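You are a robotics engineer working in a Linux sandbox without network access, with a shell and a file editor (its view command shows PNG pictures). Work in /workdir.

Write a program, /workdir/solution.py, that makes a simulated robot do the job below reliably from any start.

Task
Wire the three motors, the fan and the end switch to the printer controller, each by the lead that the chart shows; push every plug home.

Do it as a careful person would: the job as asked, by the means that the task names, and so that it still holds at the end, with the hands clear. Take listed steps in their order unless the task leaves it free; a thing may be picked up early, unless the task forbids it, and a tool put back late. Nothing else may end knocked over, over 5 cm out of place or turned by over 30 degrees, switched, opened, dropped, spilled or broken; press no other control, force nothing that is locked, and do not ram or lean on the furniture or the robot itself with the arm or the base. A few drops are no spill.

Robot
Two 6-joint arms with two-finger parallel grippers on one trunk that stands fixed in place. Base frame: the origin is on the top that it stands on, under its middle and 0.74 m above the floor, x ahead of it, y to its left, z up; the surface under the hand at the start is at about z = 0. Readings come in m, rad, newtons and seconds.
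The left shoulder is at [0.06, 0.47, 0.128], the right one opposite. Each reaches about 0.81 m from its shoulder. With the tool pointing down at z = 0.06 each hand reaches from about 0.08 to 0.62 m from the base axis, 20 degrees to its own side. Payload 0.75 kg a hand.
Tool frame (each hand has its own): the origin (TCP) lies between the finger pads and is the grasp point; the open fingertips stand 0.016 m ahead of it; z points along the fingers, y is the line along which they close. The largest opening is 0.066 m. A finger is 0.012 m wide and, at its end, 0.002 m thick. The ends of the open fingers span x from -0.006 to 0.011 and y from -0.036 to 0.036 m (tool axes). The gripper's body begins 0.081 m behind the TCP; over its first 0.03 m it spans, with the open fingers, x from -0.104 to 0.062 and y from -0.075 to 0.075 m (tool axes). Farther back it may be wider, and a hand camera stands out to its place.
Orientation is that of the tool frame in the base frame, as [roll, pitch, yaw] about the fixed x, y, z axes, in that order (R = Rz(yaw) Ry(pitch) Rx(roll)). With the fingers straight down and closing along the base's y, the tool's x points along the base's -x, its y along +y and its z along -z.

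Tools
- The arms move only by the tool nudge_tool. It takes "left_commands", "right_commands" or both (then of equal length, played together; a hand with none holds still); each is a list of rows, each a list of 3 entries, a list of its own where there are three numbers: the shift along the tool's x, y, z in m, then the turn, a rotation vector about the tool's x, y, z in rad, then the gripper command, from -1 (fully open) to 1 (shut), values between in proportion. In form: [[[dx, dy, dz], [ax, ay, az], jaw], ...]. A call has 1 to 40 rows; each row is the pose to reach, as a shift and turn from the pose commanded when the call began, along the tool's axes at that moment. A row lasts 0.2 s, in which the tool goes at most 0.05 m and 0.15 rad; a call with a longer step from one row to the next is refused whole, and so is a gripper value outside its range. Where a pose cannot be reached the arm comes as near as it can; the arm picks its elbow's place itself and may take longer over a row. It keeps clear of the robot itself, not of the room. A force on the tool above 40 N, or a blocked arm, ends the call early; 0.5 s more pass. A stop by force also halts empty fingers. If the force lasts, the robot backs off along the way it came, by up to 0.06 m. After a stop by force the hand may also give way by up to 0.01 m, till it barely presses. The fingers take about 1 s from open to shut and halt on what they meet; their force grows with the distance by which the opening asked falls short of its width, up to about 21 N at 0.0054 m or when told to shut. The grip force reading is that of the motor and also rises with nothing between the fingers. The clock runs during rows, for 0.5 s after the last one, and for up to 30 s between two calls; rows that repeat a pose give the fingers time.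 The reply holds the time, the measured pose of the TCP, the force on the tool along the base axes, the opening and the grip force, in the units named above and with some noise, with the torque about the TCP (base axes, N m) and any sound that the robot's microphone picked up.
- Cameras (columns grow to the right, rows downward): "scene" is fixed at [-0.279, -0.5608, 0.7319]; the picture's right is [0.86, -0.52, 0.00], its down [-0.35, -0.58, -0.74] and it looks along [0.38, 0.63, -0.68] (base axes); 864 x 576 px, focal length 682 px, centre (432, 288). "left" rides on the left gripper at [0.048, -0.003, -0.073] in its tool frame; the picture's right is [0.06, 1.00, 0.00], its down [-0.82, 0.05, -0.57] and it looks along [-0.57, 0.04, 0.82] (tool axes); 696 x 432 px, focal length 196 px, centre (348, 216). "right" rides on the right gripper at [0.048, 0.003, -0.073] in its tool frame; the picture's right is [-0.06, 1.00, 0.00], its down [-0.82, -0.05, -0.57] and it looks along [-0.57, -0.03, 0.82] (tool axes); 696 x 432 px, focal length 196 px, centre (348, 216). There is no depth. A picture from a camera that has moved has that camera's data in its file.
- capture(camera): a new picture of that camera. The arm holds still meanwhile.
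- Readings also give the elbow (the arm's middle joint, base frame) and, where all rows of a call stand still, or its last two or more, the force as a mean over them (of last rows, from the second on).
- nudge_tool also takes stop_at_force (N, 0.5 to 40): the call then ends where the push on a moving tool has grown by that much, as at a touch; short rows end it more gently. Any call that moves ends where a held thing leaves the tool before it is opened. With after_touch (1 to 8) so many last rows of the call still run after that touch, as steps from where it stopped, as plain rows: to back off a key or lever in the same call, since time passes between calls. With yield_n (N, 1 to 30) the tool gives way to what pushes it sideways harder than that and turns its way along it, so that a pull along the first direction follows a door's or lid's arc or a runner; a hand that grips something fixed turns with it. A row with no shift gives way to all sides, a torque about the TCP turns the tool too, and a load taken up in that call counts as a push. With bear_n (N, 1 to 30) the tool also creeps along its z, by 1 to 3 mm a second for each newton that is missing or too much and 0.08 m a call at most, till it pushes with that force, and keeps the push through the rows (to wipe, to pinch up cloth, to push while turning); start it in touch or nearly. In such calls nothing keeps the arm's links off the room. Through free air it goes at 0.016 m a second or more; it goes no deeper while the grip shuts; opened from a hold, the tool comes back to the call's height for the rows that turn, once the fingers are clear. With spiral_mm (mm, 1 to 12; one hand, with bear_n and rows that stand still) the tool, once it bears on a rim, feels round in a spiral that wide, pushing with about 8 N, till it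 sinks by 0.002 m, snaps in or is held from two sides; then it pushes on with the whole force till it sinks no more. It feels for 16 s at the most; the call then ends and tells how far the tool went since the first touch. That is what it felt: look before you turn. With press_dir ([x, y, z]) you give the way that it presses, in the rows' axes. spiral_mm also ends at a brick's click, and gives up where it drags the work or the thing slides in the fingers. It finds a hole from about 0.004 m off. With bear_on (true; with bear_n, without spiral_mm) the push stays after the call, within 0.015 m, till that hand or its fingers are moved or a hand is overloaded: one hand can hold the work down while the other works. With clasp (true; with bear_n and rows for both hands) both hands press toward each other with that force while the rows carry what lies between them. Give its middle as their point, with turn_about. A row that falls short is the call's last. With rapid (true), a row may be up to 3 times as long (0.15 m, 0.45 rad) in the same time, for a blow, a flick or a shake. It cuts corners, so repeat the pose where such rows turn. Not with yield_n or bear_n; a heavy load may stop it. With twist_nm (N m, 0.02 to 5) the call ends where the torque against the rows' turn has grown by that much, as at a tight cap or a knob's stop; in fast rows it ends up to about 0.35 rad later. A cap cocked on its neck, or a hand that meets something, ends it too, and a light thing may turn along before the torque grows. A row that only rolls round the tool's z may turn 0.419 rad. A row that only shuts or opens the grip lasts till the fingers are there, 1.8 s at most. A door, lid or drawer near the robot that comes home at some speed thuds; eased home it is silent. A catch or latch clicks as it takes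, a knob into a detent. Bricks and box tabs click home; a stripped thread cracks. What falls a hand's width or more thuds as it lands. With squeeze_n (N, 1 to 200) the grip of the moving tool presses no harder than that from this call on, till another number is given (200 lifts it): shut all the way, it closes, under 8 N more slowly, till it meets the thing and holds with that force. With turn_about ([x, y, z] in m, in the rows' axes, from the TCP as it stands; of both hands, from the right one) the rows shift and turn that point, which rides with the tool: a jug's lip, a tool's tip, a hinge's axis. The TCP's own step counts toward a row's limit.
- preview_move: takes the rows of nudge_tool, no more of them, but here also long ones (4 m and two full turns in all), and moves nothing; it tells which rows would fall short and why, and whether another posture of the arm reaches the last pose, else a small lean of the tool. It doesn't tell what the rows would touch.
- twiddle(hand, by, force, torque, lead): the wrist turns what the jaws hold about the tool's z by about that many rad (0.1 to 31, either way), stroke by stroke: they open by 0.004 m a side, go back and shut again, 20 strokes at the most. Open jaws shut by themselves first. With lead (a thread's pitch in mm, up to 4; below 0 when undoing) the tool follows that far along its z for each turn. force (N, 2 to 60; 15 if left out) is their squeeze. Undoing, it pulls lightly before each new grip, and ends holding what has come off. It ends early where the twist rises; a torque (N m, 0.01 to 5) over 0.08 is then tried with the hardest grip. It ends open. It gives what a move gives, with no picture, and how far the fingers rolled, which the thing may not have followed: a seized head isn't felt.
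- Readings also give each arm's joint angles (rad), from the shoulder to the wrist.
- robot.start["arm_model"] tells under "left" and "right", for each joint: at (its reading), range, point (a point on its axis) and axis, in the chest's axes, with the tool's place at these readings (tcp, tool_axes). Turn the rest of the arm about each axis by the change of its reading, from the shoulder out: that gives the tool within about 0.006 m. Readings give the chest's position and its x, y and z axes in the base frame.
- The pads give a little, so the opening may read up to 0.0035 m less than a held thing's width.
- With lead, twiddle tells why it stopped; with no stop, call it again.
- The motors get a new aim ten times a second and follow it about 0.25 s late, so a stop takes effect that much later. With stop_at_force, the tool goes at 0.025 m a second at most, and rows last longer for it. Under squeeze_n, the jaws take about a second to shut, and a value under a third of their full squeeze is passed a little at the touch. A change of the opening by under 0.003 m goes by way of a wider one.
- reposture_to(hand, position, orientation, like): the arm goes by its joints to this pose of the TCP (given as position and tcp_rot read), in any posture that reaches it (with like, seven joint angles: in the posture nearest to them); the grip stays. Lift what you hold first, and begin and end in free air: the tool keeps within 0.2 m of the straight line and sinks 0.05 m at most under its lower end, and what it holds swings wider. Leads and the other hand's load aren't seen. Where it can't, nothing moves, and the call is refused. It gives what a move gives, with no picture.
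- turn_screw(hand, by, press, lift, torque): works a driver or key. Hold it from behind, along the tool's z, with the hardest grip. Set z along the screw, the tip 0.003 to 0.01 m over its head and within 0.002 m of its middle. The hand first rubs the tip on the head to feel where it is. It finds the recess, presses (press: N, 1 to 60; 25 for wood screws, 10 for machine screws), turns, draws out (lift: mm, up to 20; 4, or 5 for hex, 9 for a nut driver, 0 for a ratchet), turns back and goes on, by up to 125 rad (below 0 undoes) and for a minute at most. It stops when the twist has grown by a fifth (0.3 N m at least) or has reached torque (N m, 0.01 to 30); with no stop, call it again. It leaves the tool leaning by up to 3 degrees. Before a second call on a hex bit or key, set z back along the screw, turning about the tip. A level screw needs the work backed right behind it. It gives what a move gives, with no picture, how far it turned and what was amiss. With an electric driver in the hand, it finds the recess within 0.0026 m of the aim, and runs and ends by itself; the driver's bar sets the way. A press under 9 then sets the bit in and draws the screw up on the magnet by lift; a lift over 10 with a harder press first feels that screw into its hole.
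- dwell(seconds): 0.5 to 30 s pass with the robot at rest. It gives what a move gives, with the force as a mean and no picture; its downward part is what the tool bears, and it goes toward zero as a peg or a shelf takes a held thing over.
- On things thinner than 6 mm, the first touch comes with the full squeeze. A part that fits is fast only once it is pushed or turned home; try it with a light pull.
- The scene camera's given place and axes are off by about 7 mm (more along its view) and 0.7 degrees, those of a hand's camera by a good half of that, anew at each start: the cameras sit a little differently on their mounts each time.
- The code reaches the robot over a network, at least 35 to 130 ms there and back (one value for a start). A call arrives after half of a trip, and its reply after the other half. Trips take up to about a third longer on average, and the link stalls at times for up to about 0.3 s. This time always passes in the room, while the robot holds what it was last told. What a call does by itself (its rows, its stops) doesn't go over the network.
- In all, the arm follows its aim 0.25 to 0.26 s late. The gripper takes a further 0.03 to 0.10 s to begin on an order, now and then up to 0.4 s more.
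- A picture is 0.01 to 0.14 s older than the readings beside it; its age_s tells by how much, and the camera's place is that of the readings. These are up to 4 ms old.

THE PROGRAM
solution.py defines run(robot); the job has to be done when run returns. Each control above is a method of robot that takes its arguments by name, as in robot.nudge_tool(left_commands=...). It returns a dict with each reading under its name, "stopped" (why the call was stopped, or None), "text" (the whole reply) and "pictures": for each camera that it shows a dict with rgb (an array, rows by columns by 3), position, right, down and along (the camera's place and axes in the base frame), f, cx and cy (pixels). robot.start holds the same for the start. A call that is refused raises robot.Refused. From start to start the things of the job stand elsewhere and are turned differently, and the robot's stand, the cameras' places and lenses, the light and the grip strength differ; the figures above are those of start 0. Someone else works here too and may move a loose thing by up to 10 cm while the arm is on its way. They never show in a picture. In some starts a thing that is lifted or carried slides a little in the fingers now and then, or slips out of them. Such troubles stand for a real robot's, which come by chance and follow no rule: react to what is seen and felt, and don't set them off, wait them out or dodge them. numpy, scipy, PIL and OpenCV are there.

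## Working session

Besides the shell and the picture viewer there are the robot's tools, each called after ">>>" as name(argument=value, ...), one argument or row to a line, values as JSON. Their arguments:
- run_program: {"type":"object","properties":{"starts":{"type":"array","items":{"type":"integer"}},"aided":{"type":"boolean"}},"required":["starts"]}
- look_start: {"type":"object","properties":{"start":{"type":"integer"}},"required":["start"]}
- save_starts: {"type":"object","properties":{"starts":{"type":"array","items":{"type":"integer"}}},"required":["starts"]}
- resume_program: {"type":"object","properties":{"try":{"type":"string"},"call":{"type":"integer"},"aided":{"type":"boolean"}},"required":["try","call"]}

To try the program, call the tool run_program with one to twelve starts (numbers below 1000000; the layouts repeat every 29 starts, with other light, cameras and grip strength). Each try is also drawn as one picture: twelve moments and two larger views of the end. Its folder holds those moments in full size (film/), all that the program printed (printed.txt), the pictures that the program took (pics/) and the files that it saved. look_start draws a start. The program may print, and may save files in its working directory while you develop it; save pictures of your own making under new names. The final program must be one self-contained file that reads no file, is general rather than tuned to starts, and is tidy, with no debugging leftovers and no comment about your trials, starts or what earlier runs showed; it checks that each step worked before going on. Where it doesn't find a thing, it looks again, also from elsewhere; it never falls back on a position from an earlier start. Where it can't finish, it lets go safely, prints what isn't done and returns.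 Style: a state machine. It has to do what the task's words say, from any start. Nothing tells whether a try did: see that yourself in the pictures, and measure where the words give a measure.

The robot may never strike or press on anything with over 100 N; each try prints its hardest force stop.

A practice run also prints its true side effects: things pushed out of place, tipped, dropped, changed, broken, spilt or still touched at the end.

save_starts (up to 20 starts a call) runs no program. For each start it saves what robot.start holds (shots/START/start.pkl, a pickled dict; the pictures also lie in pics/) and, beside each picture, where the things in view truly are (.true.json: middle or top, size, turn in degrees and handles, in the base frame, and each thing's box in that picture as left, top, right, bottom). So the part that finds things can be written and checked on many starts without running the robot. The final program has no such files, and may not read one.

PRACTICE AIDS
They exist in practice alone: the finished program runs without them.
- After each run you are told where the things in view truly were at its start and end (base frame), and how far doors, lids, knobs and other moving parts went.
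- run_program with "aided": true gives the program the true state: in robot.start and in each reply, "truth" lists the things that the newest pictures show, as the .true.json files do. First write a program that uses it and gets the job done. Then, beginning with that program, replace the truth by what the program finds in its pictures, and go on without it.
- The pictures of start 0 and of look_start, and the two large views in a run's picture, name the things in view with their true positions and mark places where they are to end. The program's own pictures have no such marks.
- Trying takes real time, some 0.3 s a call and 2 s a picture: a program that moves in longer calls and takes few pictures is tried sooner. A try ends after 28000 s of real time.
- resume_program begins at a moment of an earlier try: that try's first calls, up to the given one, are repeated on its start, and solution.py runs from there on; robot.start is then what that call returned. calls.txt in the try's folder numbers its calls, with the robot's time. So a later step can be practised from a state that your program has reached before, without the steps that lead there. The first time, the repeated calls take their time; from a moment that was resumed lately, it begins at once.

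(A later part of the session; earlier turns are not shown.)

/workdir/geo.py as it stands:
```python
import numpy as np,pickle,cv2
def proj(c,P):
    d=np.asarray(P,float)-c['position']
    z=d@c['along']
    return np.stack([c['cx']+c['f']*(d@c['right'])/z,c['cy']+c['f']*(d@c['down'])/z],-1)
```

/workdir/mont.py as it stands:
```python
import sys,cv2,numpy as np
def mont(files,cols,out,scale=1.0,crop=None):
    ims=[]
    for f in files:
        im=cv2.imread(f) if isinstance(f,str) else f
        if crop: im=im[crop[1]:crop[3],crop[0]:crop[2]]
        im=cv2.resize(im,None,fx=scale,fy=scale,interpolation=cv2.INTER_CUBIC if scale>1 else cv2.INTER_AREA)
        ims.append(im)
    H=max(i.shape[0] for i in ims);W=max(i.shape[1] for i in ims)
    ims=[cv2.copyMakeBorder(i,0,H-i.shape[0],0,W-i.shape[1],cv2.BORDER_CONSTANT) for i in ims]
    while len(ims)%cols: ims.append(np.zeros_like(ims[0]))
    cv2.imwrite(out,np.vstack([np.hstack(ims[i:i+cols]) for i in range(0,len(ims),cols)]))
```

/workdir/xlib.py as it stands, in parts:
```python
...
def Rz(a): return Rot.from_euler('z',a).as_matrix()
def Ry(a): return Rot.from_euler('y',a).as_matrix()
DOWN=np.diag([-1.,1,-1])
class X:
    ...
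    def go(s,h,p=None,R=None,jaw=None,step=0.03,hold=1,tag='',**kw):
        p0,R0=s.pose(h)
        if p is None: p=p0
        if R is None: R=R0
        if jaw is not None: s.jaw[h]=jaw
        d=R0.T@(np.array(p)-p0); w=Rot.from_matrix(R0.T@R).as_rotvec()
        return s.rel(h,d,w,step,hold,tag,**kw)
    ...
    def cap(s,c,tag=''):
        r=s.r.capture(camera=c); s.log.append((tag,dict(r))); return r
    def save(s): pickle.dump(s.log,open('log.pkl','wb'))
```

>>> run_program(
  starts=[0],
  aided=true,
)

```text
start 0: the program ran to its end; ended at 28 s after 31 calls; force stops 2, the hardest at 50 N; side effects: none; picture: runs/002_start0/film.png
truly, at the start (base frame, m): red lead middle [0.066, -0.079, 0.003]; red plug middle [0.176, -0.022, 0.006], turned -81.0 degrees; red plug middle [0.188, -0.101, 0.006], turned -81.0 degrees; blue lead middle [0.076, 0.287, 0.003]; blue plug middle [0.177, 0.358, 0.006], turned -73.0 degrees; blue plug middle [0.201, 0.281, 0.006], turned -74.0 degrees; green lead middle [0.081, 0.214, 0.003]; green plug middle [0.195, 0.218, 0.006], turned -110.0 degrees; green plug middle [0.194, 0.152, 0.006], turned -104.0 degrees; yellow lead middle [0.011, -0.24, 0.003]; yellow plug middle [0.135, -0.242, 0.006], turned -110.0 degrees; yellow plug middle [0.107, -0.317, 0.006], turned -110.0 degrees; purple lead middle [0.116, -0.01, 0.003]; purple plug middle [0.208, 0.069, 0.006], turned -69.0 degrees; purple plug middle [0.236, -0.006, 0.006], turned -69.0 degrees; wiring chart middle [0.508, -0.033, 0.133], turned -96.0 degrees
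truly, at the end (base frame, m): red lead middle [0.066, -0.079, 0.003]; red plug middle [0.176, -0.022, 0.006], turned -81.0 degrees; red plug middle [0.188, -0.101, 0.006], turned -81.0 degrees; blue lead middle [0.076, 0.287, 0.003]; blue plug middle [0.177, 0.358, 0.006], turned -73.0 degrees; blue plug middle [0.201, 0.281, 0.006], turned -74.0 degrees; green lead middle [0.081, 0.214, 0.003]; green plug middle [0.195, 0.218, 0.006], turned -110.0 degrees; green plug middle [0.194, 0.152, 0.006], turned -104.0 degrees; yellow lead middle [0.011, -0.24, 0.003]; yellow plug middle [0.135, -0.242, 0.006], turned -110.0 degrees; yellow plug middle [0.107, -0.317, 0.006], turned -110.0 degrees; purple lead middle [0.116, -0.01, 0.003]; purple plug middle [0.208, 0.069, 0.006], turned -69.0 degrees; purple plug middle [0.236, -0.006, 0.006], turned -69.0 degrees; wiring chart middle [0.508, -0.033, 0.133], turned -96.0 degrees
[[0.046, 0.005, 0.004], [0.077, -0.066, 0.004], [0.219, -0.013, 0.006], [0.191, 0.062, 0.006]], 'top_z': 0.006}, {'name': 'purple plug', 'centre': [0.208, 0.069, 0.006], 'size': [0.016, 0.012, 0.041], 'yaw': -69.0, 'tilt': 90, 'foot_top_z': [0.0, 0.012]}, {'name': 'purple plug', 'centre': [0.236, -0.006, 0.006], 'size': [0.016, 0.012, 0.041], 'yaw': -69.0, 'tilt': 90, 'foot_top_z': [0.0, 0.012]}, {'name': 'wiring chart', 'centre': [0.508, -0.033, 0.133], 'size': [0.42, 0.193, 0.265], 'yaw': -96.0, 'tilt': 0, 'foot_top_z': [0.0, 0.265]}]
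 right t 5.7 [0.2393, -0.1462, 0.1082] [3.121, 0.015, -3.14] F [1.4, 1.6, 4.2] w 0.0661 0.2 None []
 right t 6.8 [0.2415, -0.1501, 0.1003] [3.136, -0.002, -3.14] F [-0.1, 0.4, 2.1] w 0.0661 0.1 None []
 right t 8.1 [0.2708, -0.1519, 0.0497] [-3.14, -0.003, 3.135] F [0.4, 0.5, 3.5] w 0.0661 0.2 None []
 right t 9.1 [0.27, -0.1514, 0.0495] [-3.137, 0.0, -3.142] F [0.1, -0.1, 2.1] w 0.0661 0.0 None []
 right t 10.7 [0.2677, -0.0637, 0.0453] [-3.13, -0.002, -3.138] F [-4.3, -7.7, -0.2] w 0.0661 0.1 None []
 right t 11.7 [0.2697, -0.0589, 0.0508] [-3.141, -0.002, -3.137] F [-3.8, -8.8, -0.9] w 0.0661 0.1 None []
 right t 13.2 [0.2739, 0.0025, 0.0361] [-3.138, -0.007, 3.126] F [-7.8, -12.8, 2.1] w 0.0661 0.0 None []
 right t 14.2 [0.2737, 0.0037, 0.0362] [3.14, -0.003, 3.129] F [-4.5, -0.2, 7.1] w 0.0661 0.2 None []
 right t 16.1 [0.2727, -0.1007, 0.0331] [3.082, 0.03, -2.956] F [-3.2, -4.1, 1.8] w 0.0584 0.1 stopped in row 7 (right hand): the force on the tool passed its limit at 50 N (the readings are from after the stop); the commanded pose is now the measured one []
 right t 17.2 [0.2615, -0.1086, 0.0398] [3.067, 0.045, -2.904] F [-3.2, -4.6, 1.4] w 0.0597 0.0 stopped in row 3 (right hand): the force on the tool passed its limit at 40 N (the readings are from after the stop); the commanded pose is now the measured one []
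 right t 19.3 [0.2827, -0.2628, 0.0311] [3.135, -0.003, 3.14] F [5.3, 4.8, -2.6] w 0.0653 0.1 None []
 right t 20.3 [0.2804, -0.2686, 0.0359] [3.131, 0.0, -3.138] F [4.8, 4.8, -3.0] w 0.0653 0.2 None []
 right t 22.6 [0.1897, -0.1087, 0.0801] [-3.134, 0.009, -3.136] F [-2.8, -6.4, -0.9] w 0.0653 0.0 None []
 right t 23.8 [0.1918, -0.0957, 0.0446] [3.138, 0.003, 3.136] F [0.9, 1.5, 3.1] w 0.0653 0.0 None []
 right t 25.1 [0.1502, -0.1012, 0.0304] [-3.121, -0.003, -3.14] F [2.6, 7.6, -1.9] w 0.0653 0.0 None []
 right t 28.0 [0.1501, -0.1014, 0.0306] [-3.122, -0.003, -3.14] F [1.5, 5.5, -1.7] w 0.0 15.3 None []
```

```bash
cd /workdir; ls -R runs/002_start0 | head -80; head -c 2500 runs/002_start0/printed.txt; cat runs/002_start0/calls.txt | head
```

```text
runs/002_start0:
calls.txt
film
film.png
log.pkl
pics
printed.txt
solution.py

runs/002_start0/film:
00_0s.png
01_4s.png
02_4s.png
03_9s.png
04_14s.png
05_14s.png
06_19s.png
07_19s.png
08_25s.png
09_28s.png
10_28s.png
11_28s.png

runs/002_start0/pics:
000_left.json
000_left.png
000_right.json
000_right.png
000_scene.json
000_scene.png
003_right.json
003_right.png
004_left.json
004_left.png
005_scene.json
005_scene.png
008_right.json
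008_right.png
011_right.json
011_right.png
015_right.json
015_right.png
018_right.json
018_right.png
022_right.json
022_right.png
026_right.json
026_right.png
029_right.json
029_right.png
032_right.json
032_right.png
034_right.json
034_right.png
035_scene.json
035_scene.png
 left t 2.2 [0.2194, 0.2498, 0.2195] [3.14, -0.004, 3.14] F [2.5, -4.6, 2.2] w 0.0659 0.0 None []
time_s: 2.2
left_position: [0.2194, 0.2498, 0.2195]
left_tcp_rot: [3.14, -0.004, 3.14]
left_ft_force: [2.5, -4.6, 2.2]
left_ft_torque: [0.1, 0.16, -0.03]
left_width: 0.0659
left_finger_force: 0.0
left_joint angles: [0.942, -0.284, 0.0, 1.901, 0.003, 1.529, 0.939]
left_elbow: [0.0429, 0.4916, 0.4332]
right_position: [0.3136, -0.1609, 0.2354]
right_tcp_rot: [-3.131, -0.011, -3.136]
right_ft_force: [-0.1, -0.5, -1.0]
right_ft_torque: [0.06, -0.12, -0.02]
right_width: 0.0661
right_finger_force: 0.0
right_joint angles: [0.883, 0.148, 0.0, 1.358, 0.002, 1.649, 0.876]
right_elbow: [0.1259, -0.3882, 0.4168]
left joints allow a turn about the tool's z of: [3.84, -2.094]
chest position: [-0.0, 0.0001, 0.1281]
chest axes: [[1.0, 0.0, 0.0], [0.0, 1.0, 0.0], [0.0, 0.0, 1.0]]
dict_keys(['stopped', 'text', 'time_s', 'left_position', 'left_tcp_rot', 'left_ft_force', 'left_ft_torque', 'left_width', 'left_finger_force', 'left_joint angles', 'left_elbow', 'right_position', 'right_tcp_rot', 'right_ft_force', 'right_ft_torque', 'right_width', 'right_finger_force', 'right_joint angles', 'right_elbow', "left joints allow a turn about the tool's z of", 'chest position', 'chest axes', 'truth', 'pictures'])
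 right t 3.8 [0.2007, -0.1494, 0.1959] [-3.129, -0.002, -3.14] F [3.3, 7.8, 2.9] w 0.0661 0.0 None []
taken
dict_keys(['stopped', 'text', 'taken', 'truth', 'pictures'])
[{'name': 'red lead', 'centre': [0.066, -0.079, 0.003], 'corners': [[-0.008, -0.067, 0.002], [-0.001, -0.119, 0.002], [0.17, -0.104, 0.006], [0.158, -0.025, 0.006]], 'top_z': 0.006}, {'name': 'red plug', 'centre': [0.176, -0.022, 0.006], 'size': [0.016, 0.012, 0.041], 'yaw': -81.0, 'tilt': 90, 'foot_top_z': [0.0, 0.012]}, {'name': 'red plug', 'centre': [0.188, -0.101, 0.006], 'size': [0.016, 0.012, 0.041], 'yaw': -81.0, 'tilt': 90, 'foot_top_z': [0.0, 0.012]}, {'name': 'blue lead', 'centre': [0.076, 0.287, 0.003], 'corners': [[0.001, 0.3, 0.003], [0.016, 0.241, 0.006], [0.183, 0.276, 0.006], [0.16, 0.352, 0.006]], 'top_z': 0.006}, {'name': 'blue plug', 'centre': [0.177, 0.358, 0.006], 'size': [0.016, 0.012, 0.041], 'yaw': -73.0, 'tilt': 90, 'foot_top_z': [0.0, 0.012]}, {'name': 'blue plug', 'centre': [0.201, 0.281, 0.006], 'size': [0.016, 0.012, 0.041], 'yaw': -74.0, 'tilt': 90, 'foot_top_z': [0.0, 0.012]}, {'name': 'green lead', 'centre': [0.081, 0.214, 0.003], 'corners': [[0.005, 0.202, 0.002], [0.176, 0.156, 0.0061 2.2 s nudge_tool
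2 3.8 s nudge_tool
3 3.9 s capture
4 4.0 s capture
5 4.1 s capture
6 5.7 s nudge_tool
7 6.8 s nudge_tool
8 6.9 s capture
9 8.1 s nudge_tool
10 9.1 s nudge_tool
```

View /workdir/runs/002_start0/film.png

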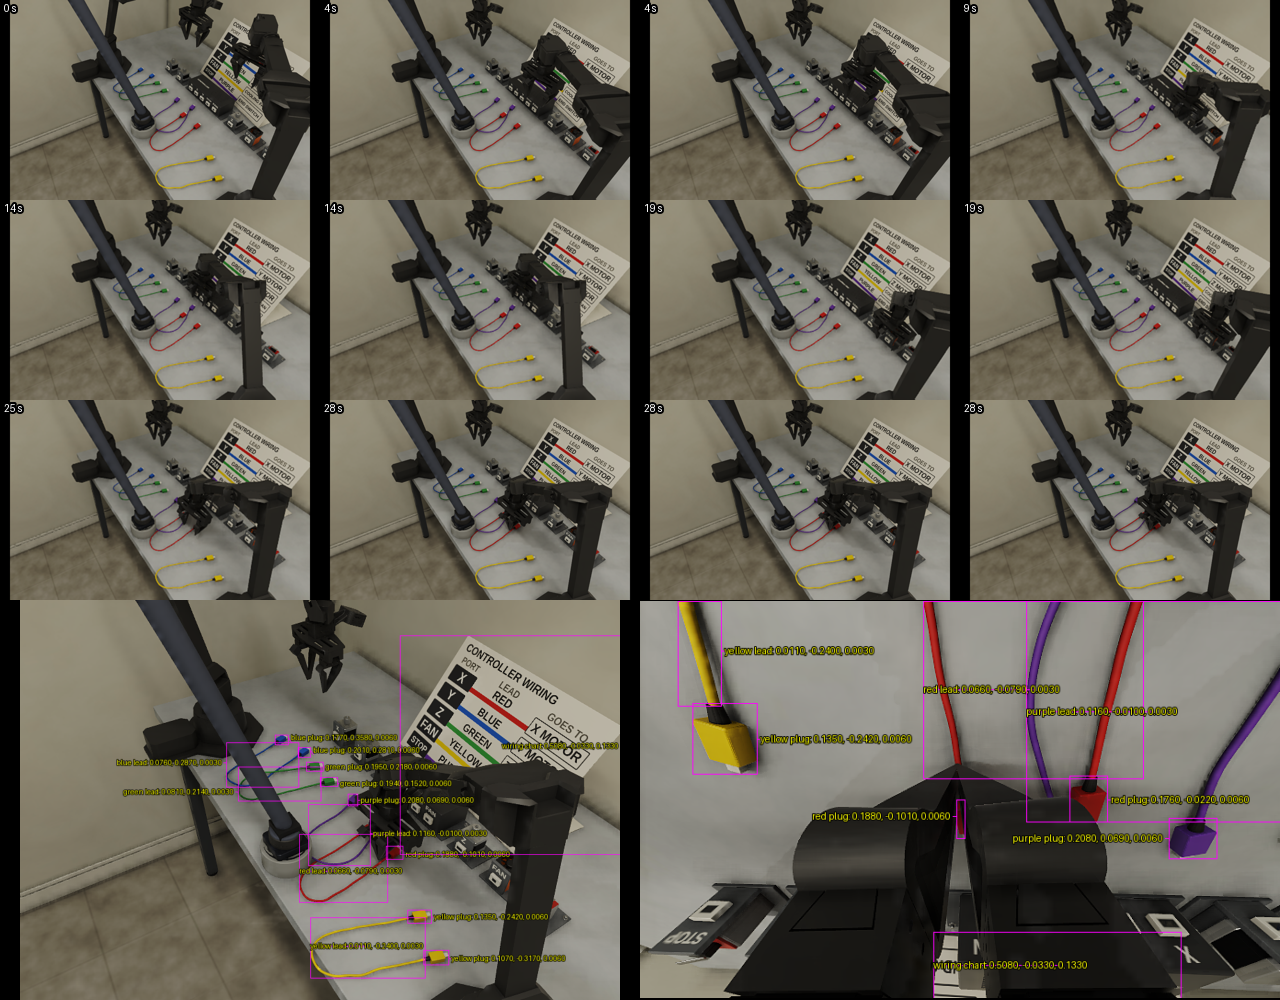

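```bash
cd /workdir; python3 -c "
from mont import *
mont([f'runs/002_start0/pics/{n}_right.png' for n in ('008','015','018','026','029','032')],2,'v/a.png',1.3)
"; cat runs/002_start0/calls.txt | sed -n 8,30p
```

```text
8 6.9 s capture
9 8.1 s nudge_tool
10 9.1 s nudge_tool
11 9.1 s capture
12 10.7 s nudge_tool
13 11.7 s nudge_tool
14 11.8 s capture
15 13.2 s nudge_tool
16 14.2 s nudge_tool
17 14.2 s capture
18 16.1 s nudge_tool
19 17.2 s nudge_tool
20 17.3 s capture
21 19.3 s nudge_tool
22 20.3 s nudge_tool
23 20.4 s capture
24 22.6 s nudge_tool
25 23.8 s nudge_tool
26 23.9 s capture
27 25.1 s nudge_tool
28 25.2 s capture
29 28.0 s nudge_tool
30 28.1 s capture
```

View /workdir/v/a.png

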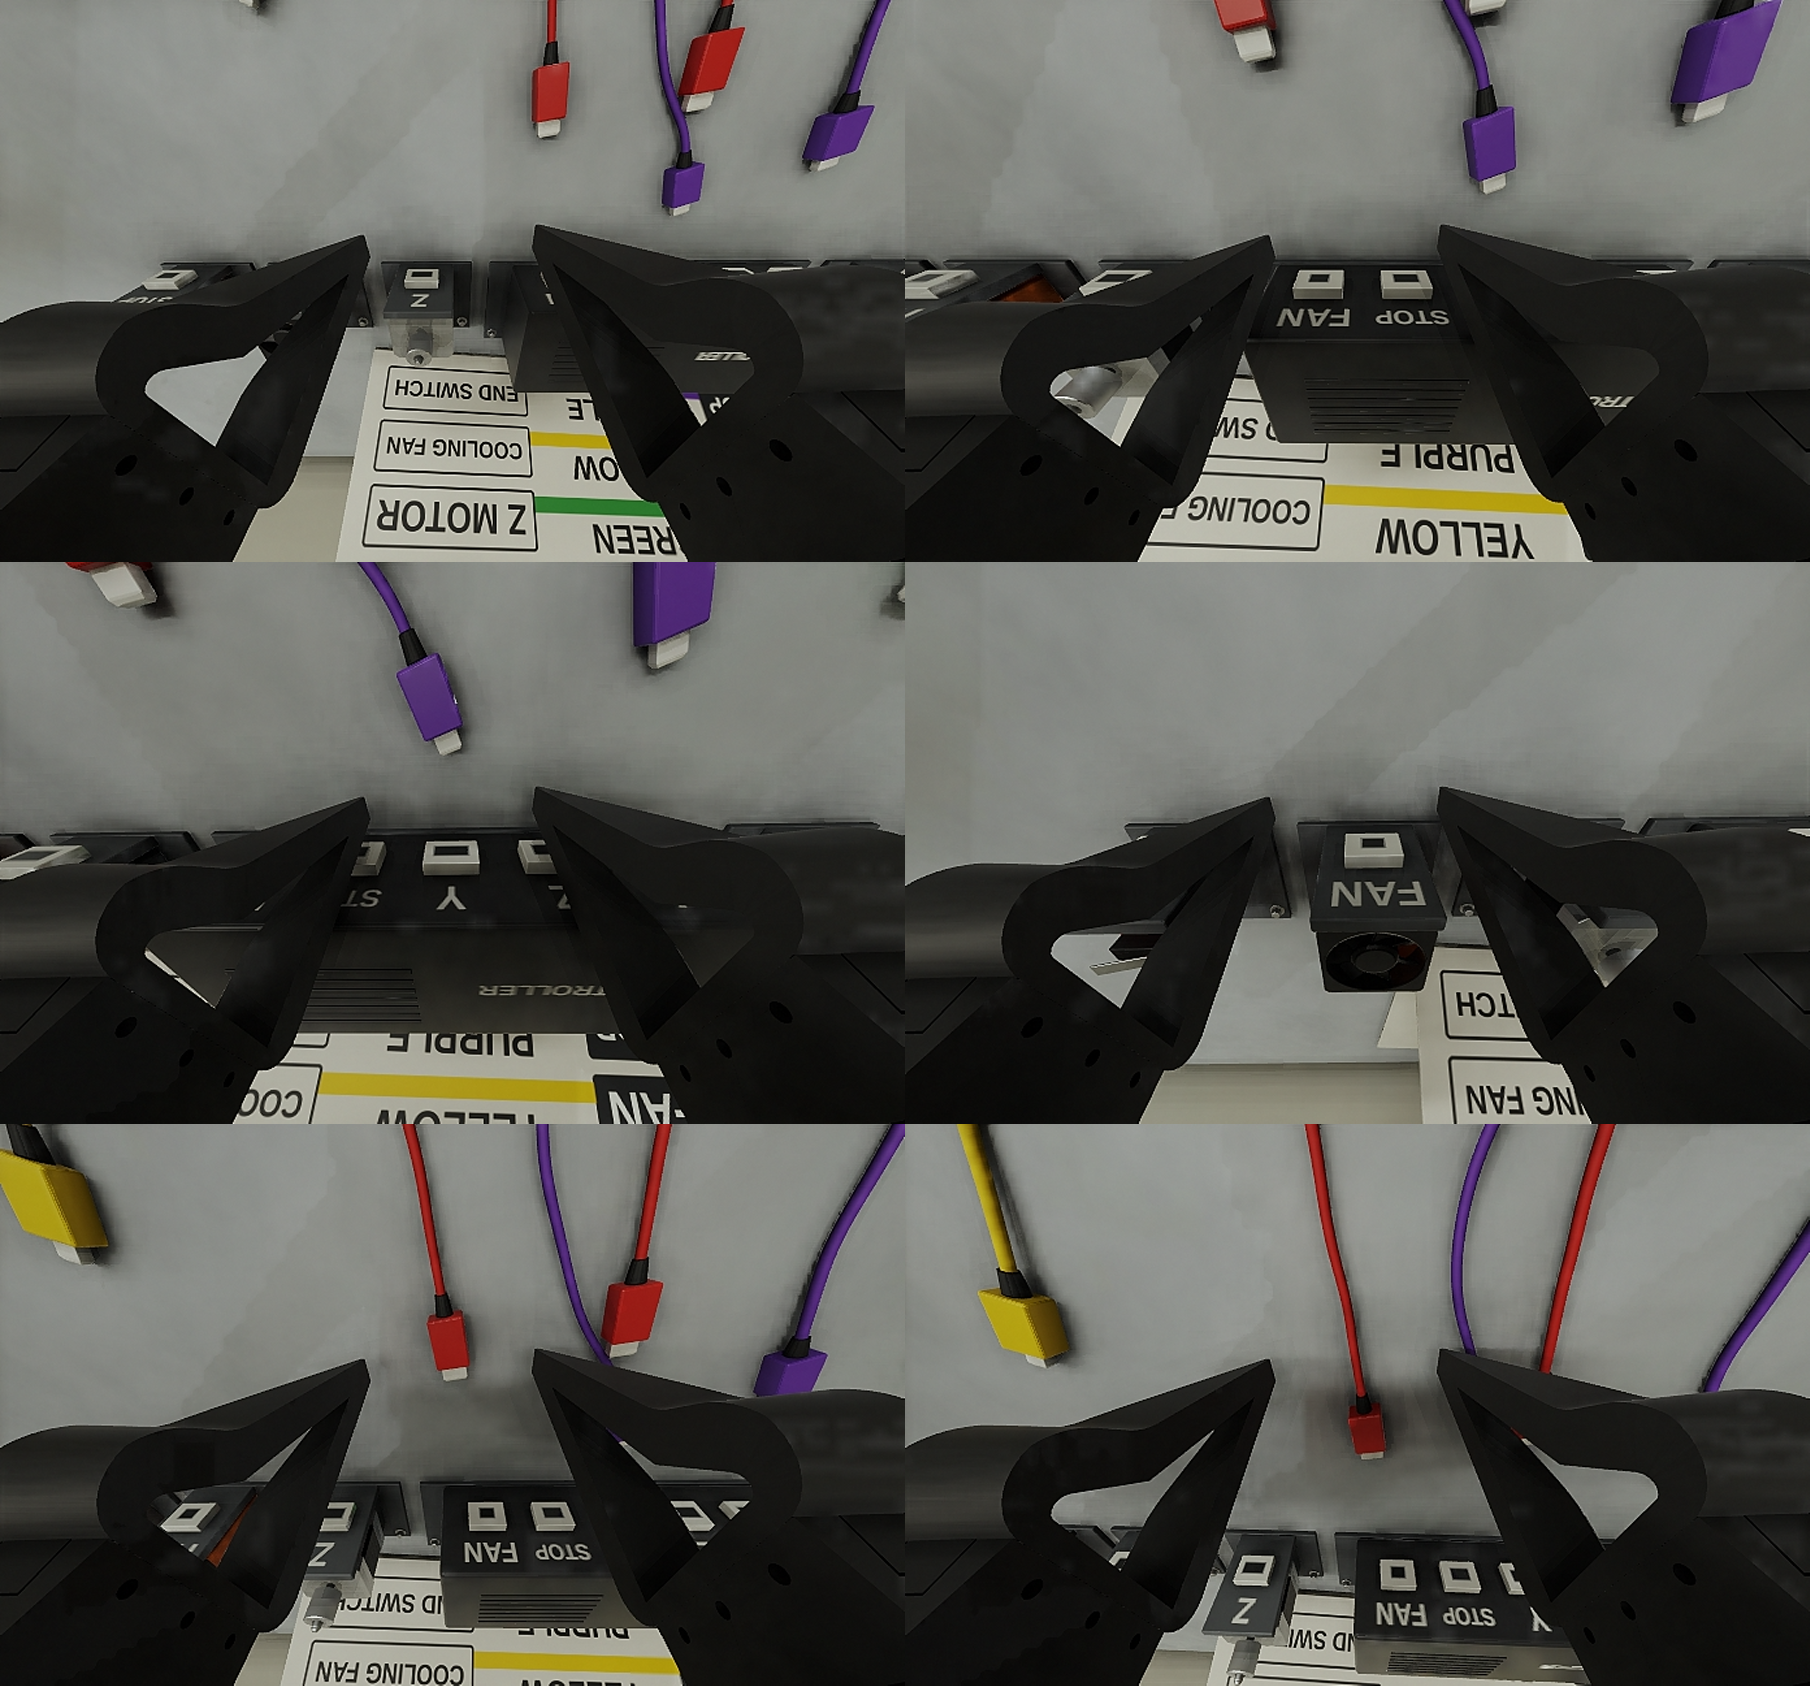

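```bash
cd /workdir; python3 - <<'E'
from geo import *
from mont import *
import json
L=pickle.load(open('runs/002_start0/log.pkl','rb'))
pics=[(t,r['pictures'][c],r['truth']) for t,r in L for c in r.get('pictures',{}) if c=='right']
print(len(pics))
ims=[]
for t,c,tr in pics:
    im=cv2.resize(c['rgb'][...,::-1],None,fx=3,fy=3,interpolation=cv2.INTER_CUBIC)
    for th in tr:
        if 'plug' in th['name']:
            a=np.radians(th['yaw']+90); u=np.array([np.cos(a),np.sin(a),0]); v=np.array([-u[1],u[0],0])
            P=[np.array(th['centre'])+u*i*.0205+v*j*.008+[0,0,.006] for i,j in ((1,1),(1,-1),(-1,-1),(-1,1))]
            uv=proj(c,P)*3
            if np.abs(uv).max()<1e4: cv2.polylines(im,[uv.astype(np.int32)],True,(255,255,0),1)
    ims.append(im)
    print(t,c['position'],c['along'])
mont([ims[0][0:600,900:1800],ims[1][0:600,1100:2000],ims[4][0:600,700:1600],ims[7][200:800,800:1700]],2,'v/a.png')
a=pics[3][1]['rgb'][190:270,290:420,::-1];b=pics[4][1]['rgb'][20:160,280:380,::-1];c=pics[4][1]['rgb'][200:280,290:420,::-1]
mont([a,c],2,'v/b.png',7)
E
```

```text
10
a [ 0.153  -0.1464  0.2696] [ 0.5734 -0.0435 -0.8181]
[0.24, -0.15, 0.1] [ 0.1939 -0.1486  0.1736] [ 0.5738 -0.0306 -0.8185]
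[0.27, -0.15, 0.05] [ 0.2226 -0.149   0.1228] [ 0.5751 -0.038  -0.8172]
[0.27, -0.06, 0.05] [ 0.2221 -0.0571  0.1244] [ 0.5738 -0.0318 -0.8184]
[0.28, -0.0, 0.035] [0.2265 0.0064 0.1096] [ 0.572  -0.0407 -0.8192]
[0.28, -0.2, 0.035] [ 0.2129 -0.1231  0.1112] [ 0.5893  0.1719 -0.7894]
[0.28, -0.27, 0.035] [ 0.2329 -0.2677  0.1093] [ 0.5756 -0.0238 -0.8174]
plug [ 0.1441 -0.0935  0.1177] [ 0.578  -0.0349 -0.8153]
plug [ 0.103  -0.0977  0.1039] [ 0.572  -0.0498 -0.8187]
shut [ 0.1029 -0.098   0.1041] [ 0.5719 -0.0494 -0.8187]
```

View /workdir/v/a.png

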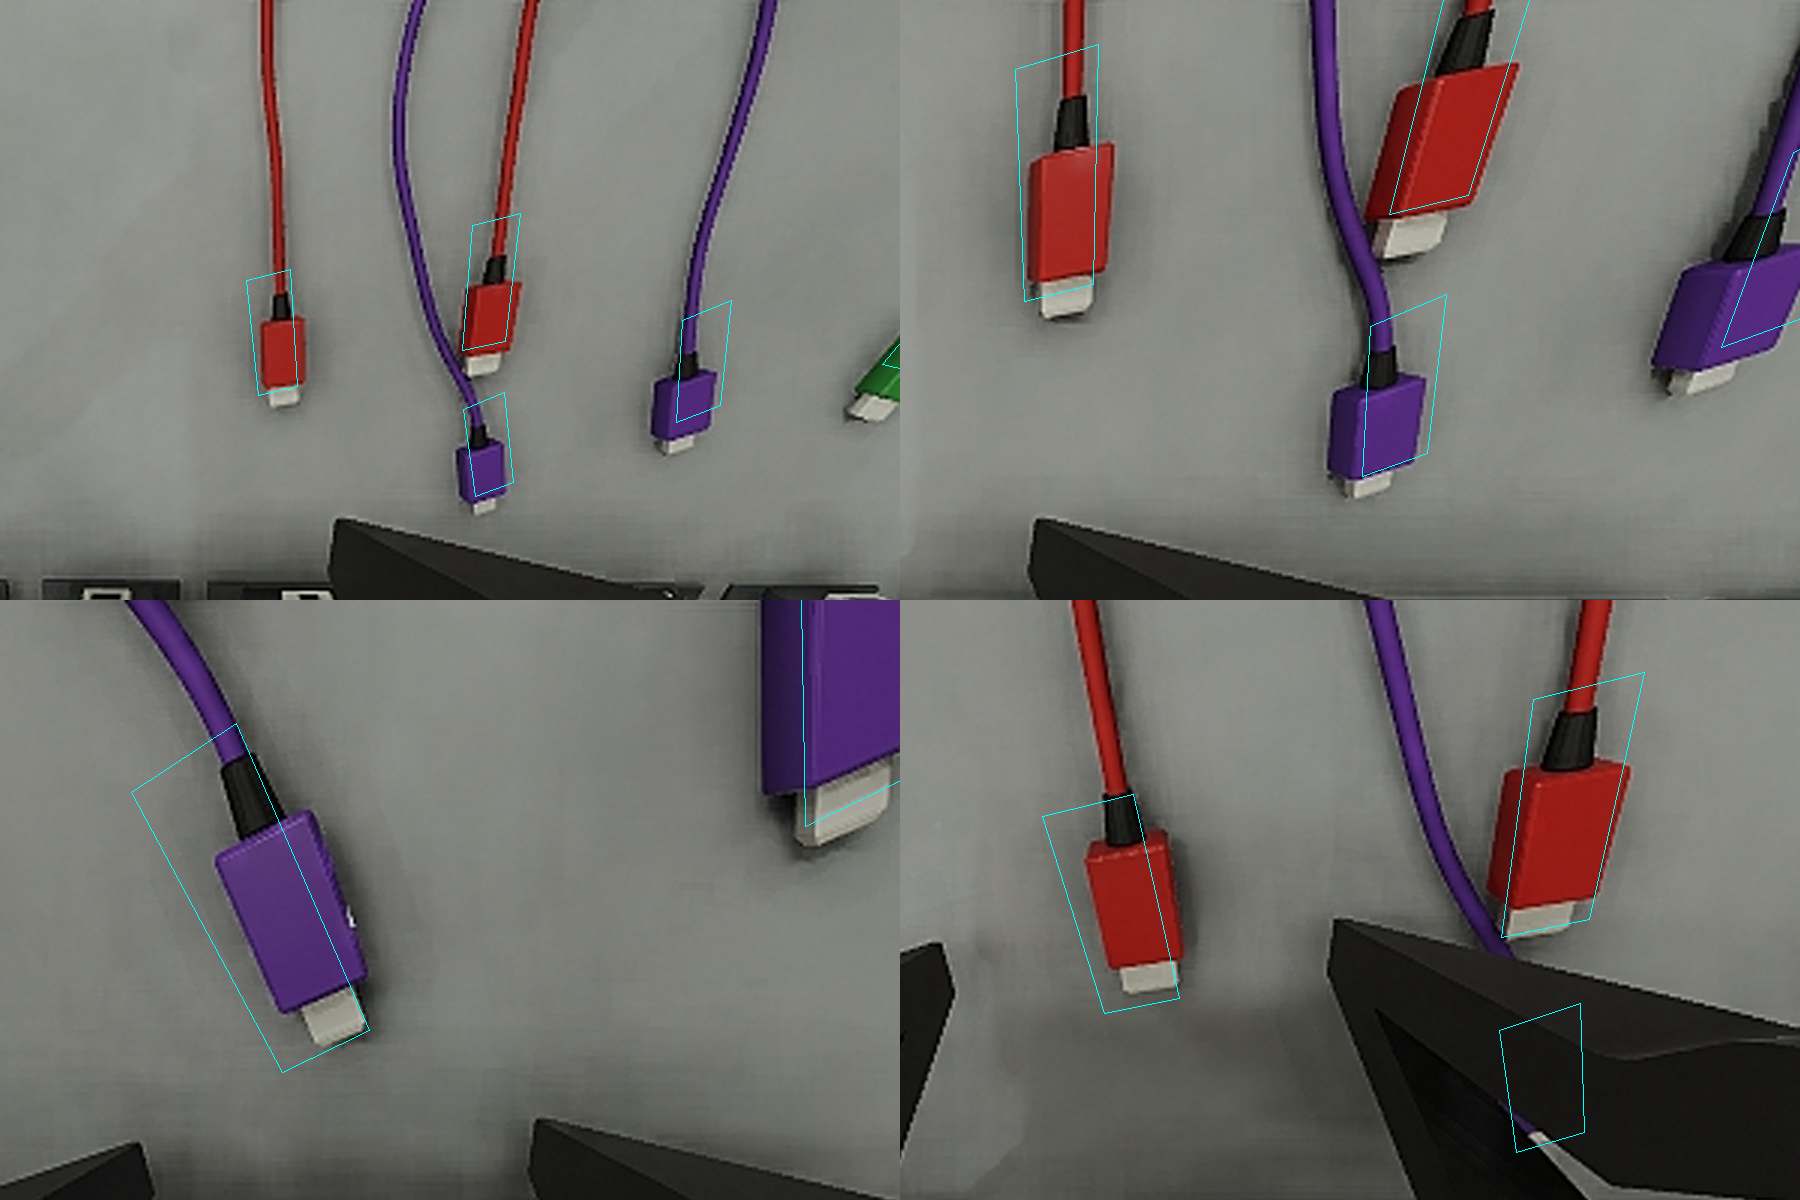

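View /workdir/v/b.png

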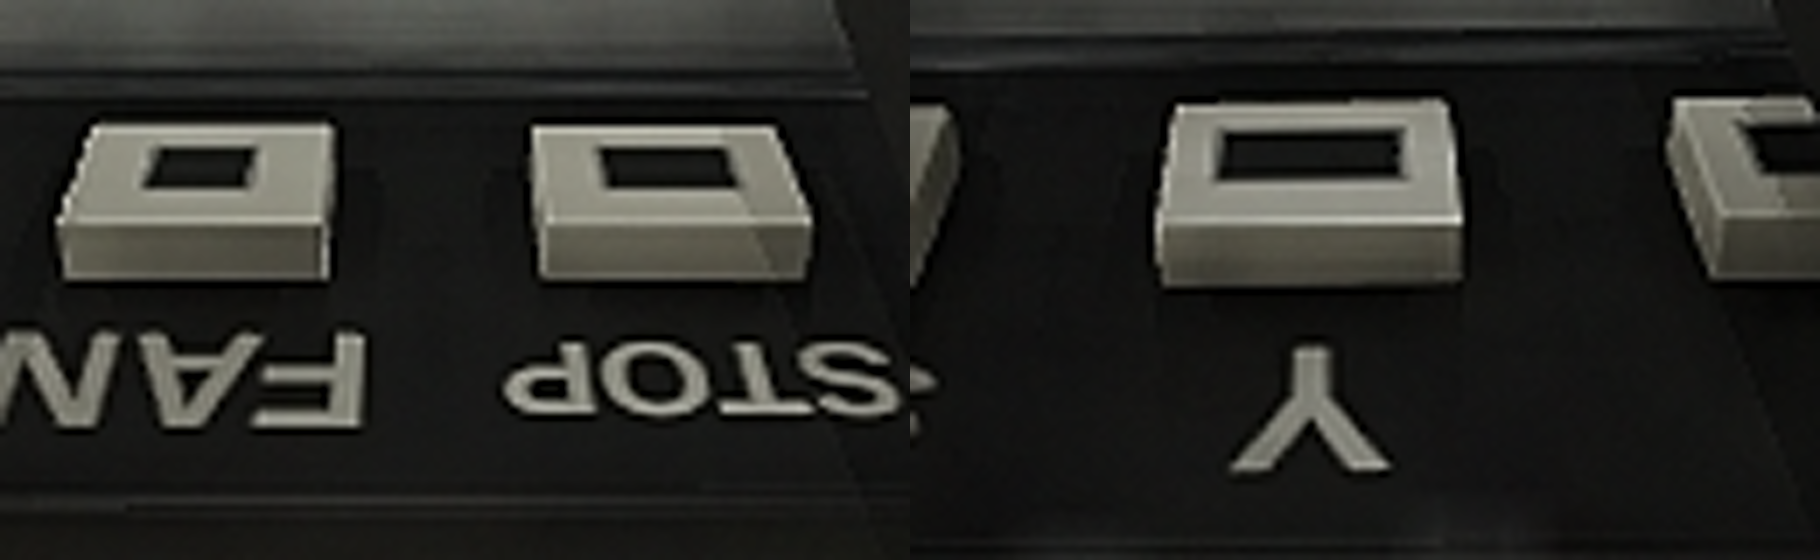

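```bash
cd /workdir; cat > det0.py <<'E'
import numpy as np,cv2
from geo import proj
def ray(c,uv):
    uv=np.asarray(uv,float)
    return c['along']+((uv[...,:1]-c['cx'])*c['right']+(uv[...,1:]-c['cy'])*c['down'])/c['f']
def onz(c,uv,z):
    r=ray(c,uv); return c['position']+r*((z-c['position'][2])/r[...,2:])
def holes(c):
    g=cv2.cvtColor(c['rgb'],cv2.COLOR_RGB2GRAY)
    G=cv2.resize(g,None,fx=4,fy=4,interpolation=cv2.INTER_CUBIC)
    m=(G>75).astype(np.uint8)
    cs,h=cv2.findContours(m,cv2.RETR_CCOMP,cv2.CHAIN_APPROX_NONE)
    out=[]
    for k,cn in enumerate(cs):
        if h[0][k][3]<0: continue
        a=cv2.contourArea(cn)/16; A=cv2.contourArea(cs[h[0][k][3]])/16
        if a<12 or a>600 or not 3<A/a<16: continue
        M=cv2.moments(cn); out.append(((M['m10']/M['m00']+.5)/4,(M['m01']/M['m00']+.5)/4,a,A))
    return sorted(out)
E
python3 - <<'E'
from det0 import *
import pickle
L=pickle.load(open('runs/002_start0/log.pkl','rb'))
pics=[(t,r['pictures'][c]) for t,r in L for c in r.get('pictures',{}) if c=='right']
for t,c in pics:
    print(t)
    for h in holes(c):
        print('   ',np.round(h,1),[np.round(onz(c,h[:2],z)[:2],4) for z in (.02,.025,.03)])
E
```

```text
a
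    [335.3 199.   22.2 142.1] [array([ 0.2965, -0.1765]), array([ 0.2937, -0.1759]), array([ 0.2908, -0.1753])]
    [403.1 199.2  14.3 148. ] [array([ 0.3021, -0.0774]), array([ 0.2992, -0.0788]), array([ 0.2962, -0.0802])]
[0.24, -0.15, 0.1]
    [324.7 211.   66.7 370. ] [array([ 0.2945, -0.1759]), array([ 0.2912, -0.175 ]), array([ 0.2879, -0.1741])]
[0.27, -0.15, 0.05]
    [314.4 216.  144.7 829.3] [array([ 0.2937, -0.1753]), array([ 0.2903, -0.174 ]), array([ 0.2868, -0.1728])]
[0.27, -0.06, 0.05]
    [ 17.1 213.7  66.9 833.8] [array([ 0.2813, -0.274 ]), array([ 0.2784, -0.2636]), array([ 0.2756, -0.2532])]
    [317.4 244.7  17.5 119.8] [array([ 0.3194, -0.0848]), array([ 0.3147, -0.0834]), array([ 0.3101, -0.0821])]
    [318.7 214.   89.9 694.3] [array([ 0.2927, -0.08  ]), array([ 0.2893, -0.0789]), array([ 0.2859, -0.0778])]
    [368.6 245.6  18.3  81.1] [array([ 0.3225, -0.0477]), array([ 0.3177, -0.0482]), array([ 0.3129, -0.0486])]
    [385.4 214.  117.1 765.7] [array([ 0.2951, -0.037 ]), array([ 0.2916, -0.0379]), array([ 0.2881, -0.0389])]
[0.28, -0.0, 0.035]
    [ 25.4 226.  163.9 969.4] [array([ 0.2821, -0.1839]), array([ 0.279 , -0.1733]), array([ 0.2759, -0.1627])]
    [ 208.2  416.4  254.1 2067.1] [array([ 0.7445, -0.3053]), array([ 0.7156, -0.2879]), array([ 0.6867, -0.2705])]
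    [347.2 222.2 190.9 871.8] [array([0.2933, 0.0012]), array([0.2896, 0.0015]), array([0.2858, 0.0017])]
    [375.7 331.   14.7  64.8] [array([0.4236, 0.0183]), array([0.4126, 0.0176]), array([0.4016, 0.0169])]
    [447.8 331.   15.4  85.8] [array([0.4291, 0.0866]), array([0.4178, 0.0821]), array([0.4065, 0.0776])]
[0.28, -0.2, 0.035]
    [386.8 240.8 106.6 602.7] [array([ 0.2985, -0.0736]), array([ 0.2938, -0.0763]), array([ 0.2891, -0.079 ])]
    [394.4 275.5  20.1 127.4] [array([ 0.3353, -0.0557]), array([ 0.3286, -0.0594]), array([ 0.3218, -0.0631])]
[0.28, -0.27, 0.035]
    [ 360.2  216.3  123.4 1134.6] [array([ 0.2964, -0.2635]), array([ 0.2929, -0.2638]), array([ 0.2893, -0.264 ])]
    [366.5 255.7  31.5 222.8] [array([ 0.3281, -0.2601]), array([ 0.3228, -0.2606]), array([ 0.3175, -0.261 ])]
plug
    [145.4 299.8  79.6 590.4] [array([ 0.2902, -0.2796]), array([ 0.2828, -0.2701]), array([ 0.2753, -0.2605])]
    [374.6 299.2  90.2 609.2] [array([ 0.3043, -0.0804]), array([ 0.2961, -0.0811]), array([ 0.2879, -0.0818])]
    [379.2 329.9  12.  108.5] [array([ 0.3611, -0.075 ]), array([ 0.35 , -0.076]), array([ 0.3389, -0.0769])]
    [417.1 331.2  14.6  70. ] [array([ 0.367 , -0.0351]), array([ 0.3556, -0.038 ]), array([ 0.3442, -0.041 ])]
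    [425.3 299.1 116.2 642.3] [array([ 0.3074, -0.036 ]), array([ 0.299, -0.039]), array([ 0.2907, -0.0419])]
plug
    [268.5 341.4 130.6 587.3] [array([ 0.3056, -0.1881]), array([ 0.2935, -0.1827]), array([ 0.2815, -0.1773])]
    [379.3 344.9  94.2 610.4] [array([ 0.3143, -0.0816]), array([ 0.3017, -0.0826]), array([ 0.2891, -0.0836])]
    [427.1 346.3 121.4 648.7] [array([ 0.318 , -0.0358]), array([ 0.3051, -0.0395]), array([ 0.2923, -0.0432])]
    [428.9 378.5  38.1 199.6] [array([ 0.4078, -0.0184]), array([ 0.3896, -0.0231]), array([ 0.3714, -0.0279])]
shut
    [574.8 350.7 148.3 796.1] [array([0.3292, 0.1053]), array([0.3157, 0.0932]), array([0.3023, 0.0811])]
```

```bash
cd /workdir; cat > body.py <<'E'
def proj(c,P):
    d=np.asarray(P,float)-c['position']; z=d@c['along']
    return np.stack([c['cx']+c['f']*(d@c['right'])/z,c['cy']+c['f']*(d@c['down'])/z],-1)
def ray(c,uv):
    uv=np.asarray(uv,float)
    return c['along']+((uv[...,:1]-c['cx'])*c['right']+(uv[...,1:]-c['cy'])*c['down'])/c['f']
def onz(c,uv,z):
    r=ray(c,uv); return c['position']+r*((z-c['position'][2])/r[...,2:])
def redplug(c,near):
    im=c['rgb'].astype(float)
    m=((im[...,0]>1.8*im[...,1])&(im[...,0]>1.8*im[...,2])&(im[...,0]>40)).astype(np.uint8)
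    m=cv2.morphologyEx(m,cv2.MORPH_OPEN,np.ones((11,11),np.uint8))
    n,l,st,ce=cv2.connectedComponentsWithStats(m)
    P=[onz(c,ce[k]+.5,.006) for k in range(1,n)]
    return min(P,key=lambda p:np.linalg.norm(p-near))
def run(robot):
    x=X(robot)
    x.go('left',[0.2,0.2,0.2],DOWN)
    x.go('right',[0.2,-0.15,0.2],DOWN)
    P=np.array([0.188,-0.101,0.006]); yaw=np.radians(9)
    for th in (0,15,28):
        R=Rz(yaw)@Ry(-np.radians(th))@DOWN
        x.go('right',P+[0,0,.06],R,jaw=-0.1); x.go('right',P+[-.01,0,.035],R)
        c=x.cap('right','pre%d'%th)['pictures']['right']
        P=redplug(c,P); print('plug',P)
        g=P-R[:,2]*.010
        x.go('right',g+[0,0,.012],R); x.go('right',g+[0,0,.003],R); x.go('right',g+[0,0,.001],R)
        x.cap('right','down%d'%th)
        r=x.go('right',jaw=1,hold=5); print([t for t in x.cap('right','shut%d'%th)['truth'] if t['name']=='red plug'])
        x.go('right',g+[0,0,.04],R)
        R2=Ry(-np.radians(th))@DOWN
        for dx in (.05,.03):
            t=np.array([0.287-dx-.012,-0.078,0.03])-R2[:,2]*.010
            x.go('right',t,R2);x.go('right',t,R2); print([t for t in x.cap('right','sock%d'%th)['truth'] if t['name']=='red plug'])
        x.cap('scene','s')
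        x.go('right',g+[0,0,.03],R); x.go('right',g+[0,0,.004],R); x.go('right',jaw=-.1,hold=4)
    x.save()
E
cat xlib.py body.py > solution.py
```

```text
(no output)
```

>>> run_program(
  starts=[0],
  aided=true,
)

```text
start 0: the program ran to its end; ended at 58 s after 62 calls; force stops 0; side effects: none; picture: runs/003_start0/film.png
truly, at the start (base frame, m): red lead middle [0.066, -0.079, 0.003]; red plug middle [0.176, -0.022, 0.006], turned -81.0 degrees; red plug middle [0.188, -0.101, 0.006], turned -81.0 degrees; blue lead middle [0.076, 0.287, 0.003]; blue plug middle [0.177, 0.358, 0.006], turned -73.0 degrees; blue plug middle [0.201, 0.281, 0.006], turned -74.0 degrees; green lead middle [0.081, 0.214, 0.003]; green plug middle [0.195, 0.218, 0.006], turned -110.0 degrees; green plug middle [0.194, 0.152, 0.006], turned -104.0 degrees; yellow lead middle [0.011, -0.24, 0.003]; yellow plug middle [0.135, -0.242, 0.006], turned -110.0 degrees; yellow plug middle [0.107, -0.317, 0.006], turned -110.0 degrees; purple lead middle [0.116, -0.01, 0.003]; purple plug middle [0.208, 0.069, 0.006], turned -69.0 degrees; purple plug middle [0.236, -0.006, 0.006], turned -69.0 degrees; wiring chart middle [0.508, -0.033, 0.133], turned -96.0 degrees
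truly, at the end (base frame, m): red lead middle [0.07, -0.083, 0.003]; red plug middle [0.177, -0.02, 0.006], turned -86.0 degrees; red plug middle [0.192, -0.101, 0.006], turned -78.0 degrees; blue lead middle [0.076, 0.287, 0.003]; blue plug middle [0.177, 0.358, 0.006], turned -73.0 degrees; blue plug middle [0.201, 0.281, 0.006], turned -74.0 degrees; green lead middle [0.081, 0.214, 0.003]; green plug middle [0.195, 0.218, 0.006], turned -110.0 degrees; green plug middle [0.194, 0.152, 0.006], turned -104.0 degrees; yellow lead middle [0.011, -0.24, 0.003]; yellow plug middle [0.135, -0.242, 0.006], turned -110.0 degrees; yellow plug middle [0.107, -0.317, 0.006], turned -110.0 degrees; purple lead middle [0.116, -0.01, 0.003]; purple plug middle [0.208, 0.069, 0.006], turned -69.0 degrees; purple plug middle [0.236, -0.006, 0.006], turned -69.0 degrees; wiring chart middle [0.508, -0.033, 0.133], turned -96.0 degrees
[3.121, 0.27, -2.986] F [0.2, 2.0, 3.6] w 0.0152 21.0 None []
 right t 40.1 [0.1857, -0.0966, 0.0289] [3.121, 0.27, -2.99] F [-0.8, 0.0, 2.5] w 0.0361 0.0 None []
 right t 41.3 [0.1875, -0.0973, 0.0578] [-3.124, 0.48, -2.97] F [1.1, 6.7, -3.3] w 0.0361 0.1 None []
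 right t 42.3 [0.1791, -0.0979, 0.0501] [3.123, 0.5, -3.002] F [0.8, 1.7, 3.7] w 0.0361 0.1 None []
plug [ 0.18943325 -0.09576074  0.006     ]
 right t 43.4 [0.1825, -0.0956, 0.0254] [-3.141, 0.487, -2.976] F [-0.2, -1.7, 3.5] w 0.0361 0.1 None []
 right t 44.4 [0.1849, -0.0956, 0.019] [-3.14, 0.491, -2.985] F [-0.4, 0.5, 3.1] w 0.0361 0.0 None []
 right t 45.3 [0.1848, -0.0948, 0.0182] [3.135, 0.492, -2.988] F [-2.1, -0.9, 12.9] w 0.0347 0.1 None []
 right t 47.6 [0.184, -0.0928, 0.0179] [3.126, 0.493, -2.988] F [-0.3, 0.3, 7.2] w 0.0151 21.4 None []
[{'name': 'red plug', 'centre': [0.177, -0.02, 0.006], 'size': [0.016, 0.012, 0.041], 'yaw': -86.0, 'tilt': 90, 'foot_top_z': [0.0, 0.012]}, {'name': 'red plug', 'centre': [0.189, -0.099, 0.006], 'size': [0.016, 0.012, 0.041], 'yaw': -79.0, 'tilt': 90, 'foot_top_z': [0.0, 0.012]}]
 right t 48.9 [0.1848, -0.1069, 0.0402] [-3.094, 0.475, -2.967] F [0.3, 0.3, -5.9] w 0.0151 20.3 None []
 right t 50.1 [0.2191, -0.0753, 0.0471] [3.123, 0.487, 3.137] F [-2.0, -6.1, 0.3] w 0.0151 21.1 None []
 right t 51.2 [0.22, -0.0763, 0.0408] [3.131, 0.485, 3.133] F [-0.2, -2.6, 1.0] w 0.0151 21.2 None []
[{'name': 'red plug', 'centre': [0.177, -0.02, 0.006], 'size': [0.016, 0.012, 0.041], 'yaw': -86.0, 'tilt': 90, 'foot_top_z': [0.0, 0.012]}, {'name': 'red plug', 'centre': [0.225, -0.082, 0.029], 'size': [0.016, 0.012, 0.041], 'yaw': -88.0, 'tilt': 90, 'foot_top_z': [0.023, 0.035]}]
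 right t 52.2 [0.2408, -0.0811, 0.0371] [-3.134, 0.492, 3.135] F [-2.5, -7.6, 1.7] w 0.0151 21.4 None []
 right t 53.2 [0.2411, -0.076, 0.0384] [3.14, 0.488, -3.131] F [-0.8, -3.5, 1.0] w 0.0151 21.2 None []
[{'name': 'red plug', 'centre': [0.177, -0.02, 0.006], 'size': [0.016, 0.012, 0.041], 'yaw': -86.0, 'tilt': 90, 'foot_top_z': [0.0, 0.012]}, {'name': 'red plug', 'centre': [0.245, -0.082, 0.026], 'size': [0.016, 0.012, 0.041], 'yaw': -87.0, 'tilt': 90, 'foot_top_z': [0.02, 0.033]}]
 right t 54.9 [0.1868, -0.0959, 0.0405] [-3.133, 0.489, -2.988] F [-0.3, 9.5, -2.5] w 0.0151 21.1 None []
 right t 56.0 [0.1856, -0.0943, 0.0295] [3.12, 0.49, -2.993] F [0.1, 1.4, 2.3] w 0.0151 20.8 None []
 right t 58.0 [0.186, -0.0947, 0.0289] [3.122, 0.492, -2.992] F [-1.3, 1.2, 2.9] w 0.0362 0.1 None []
```

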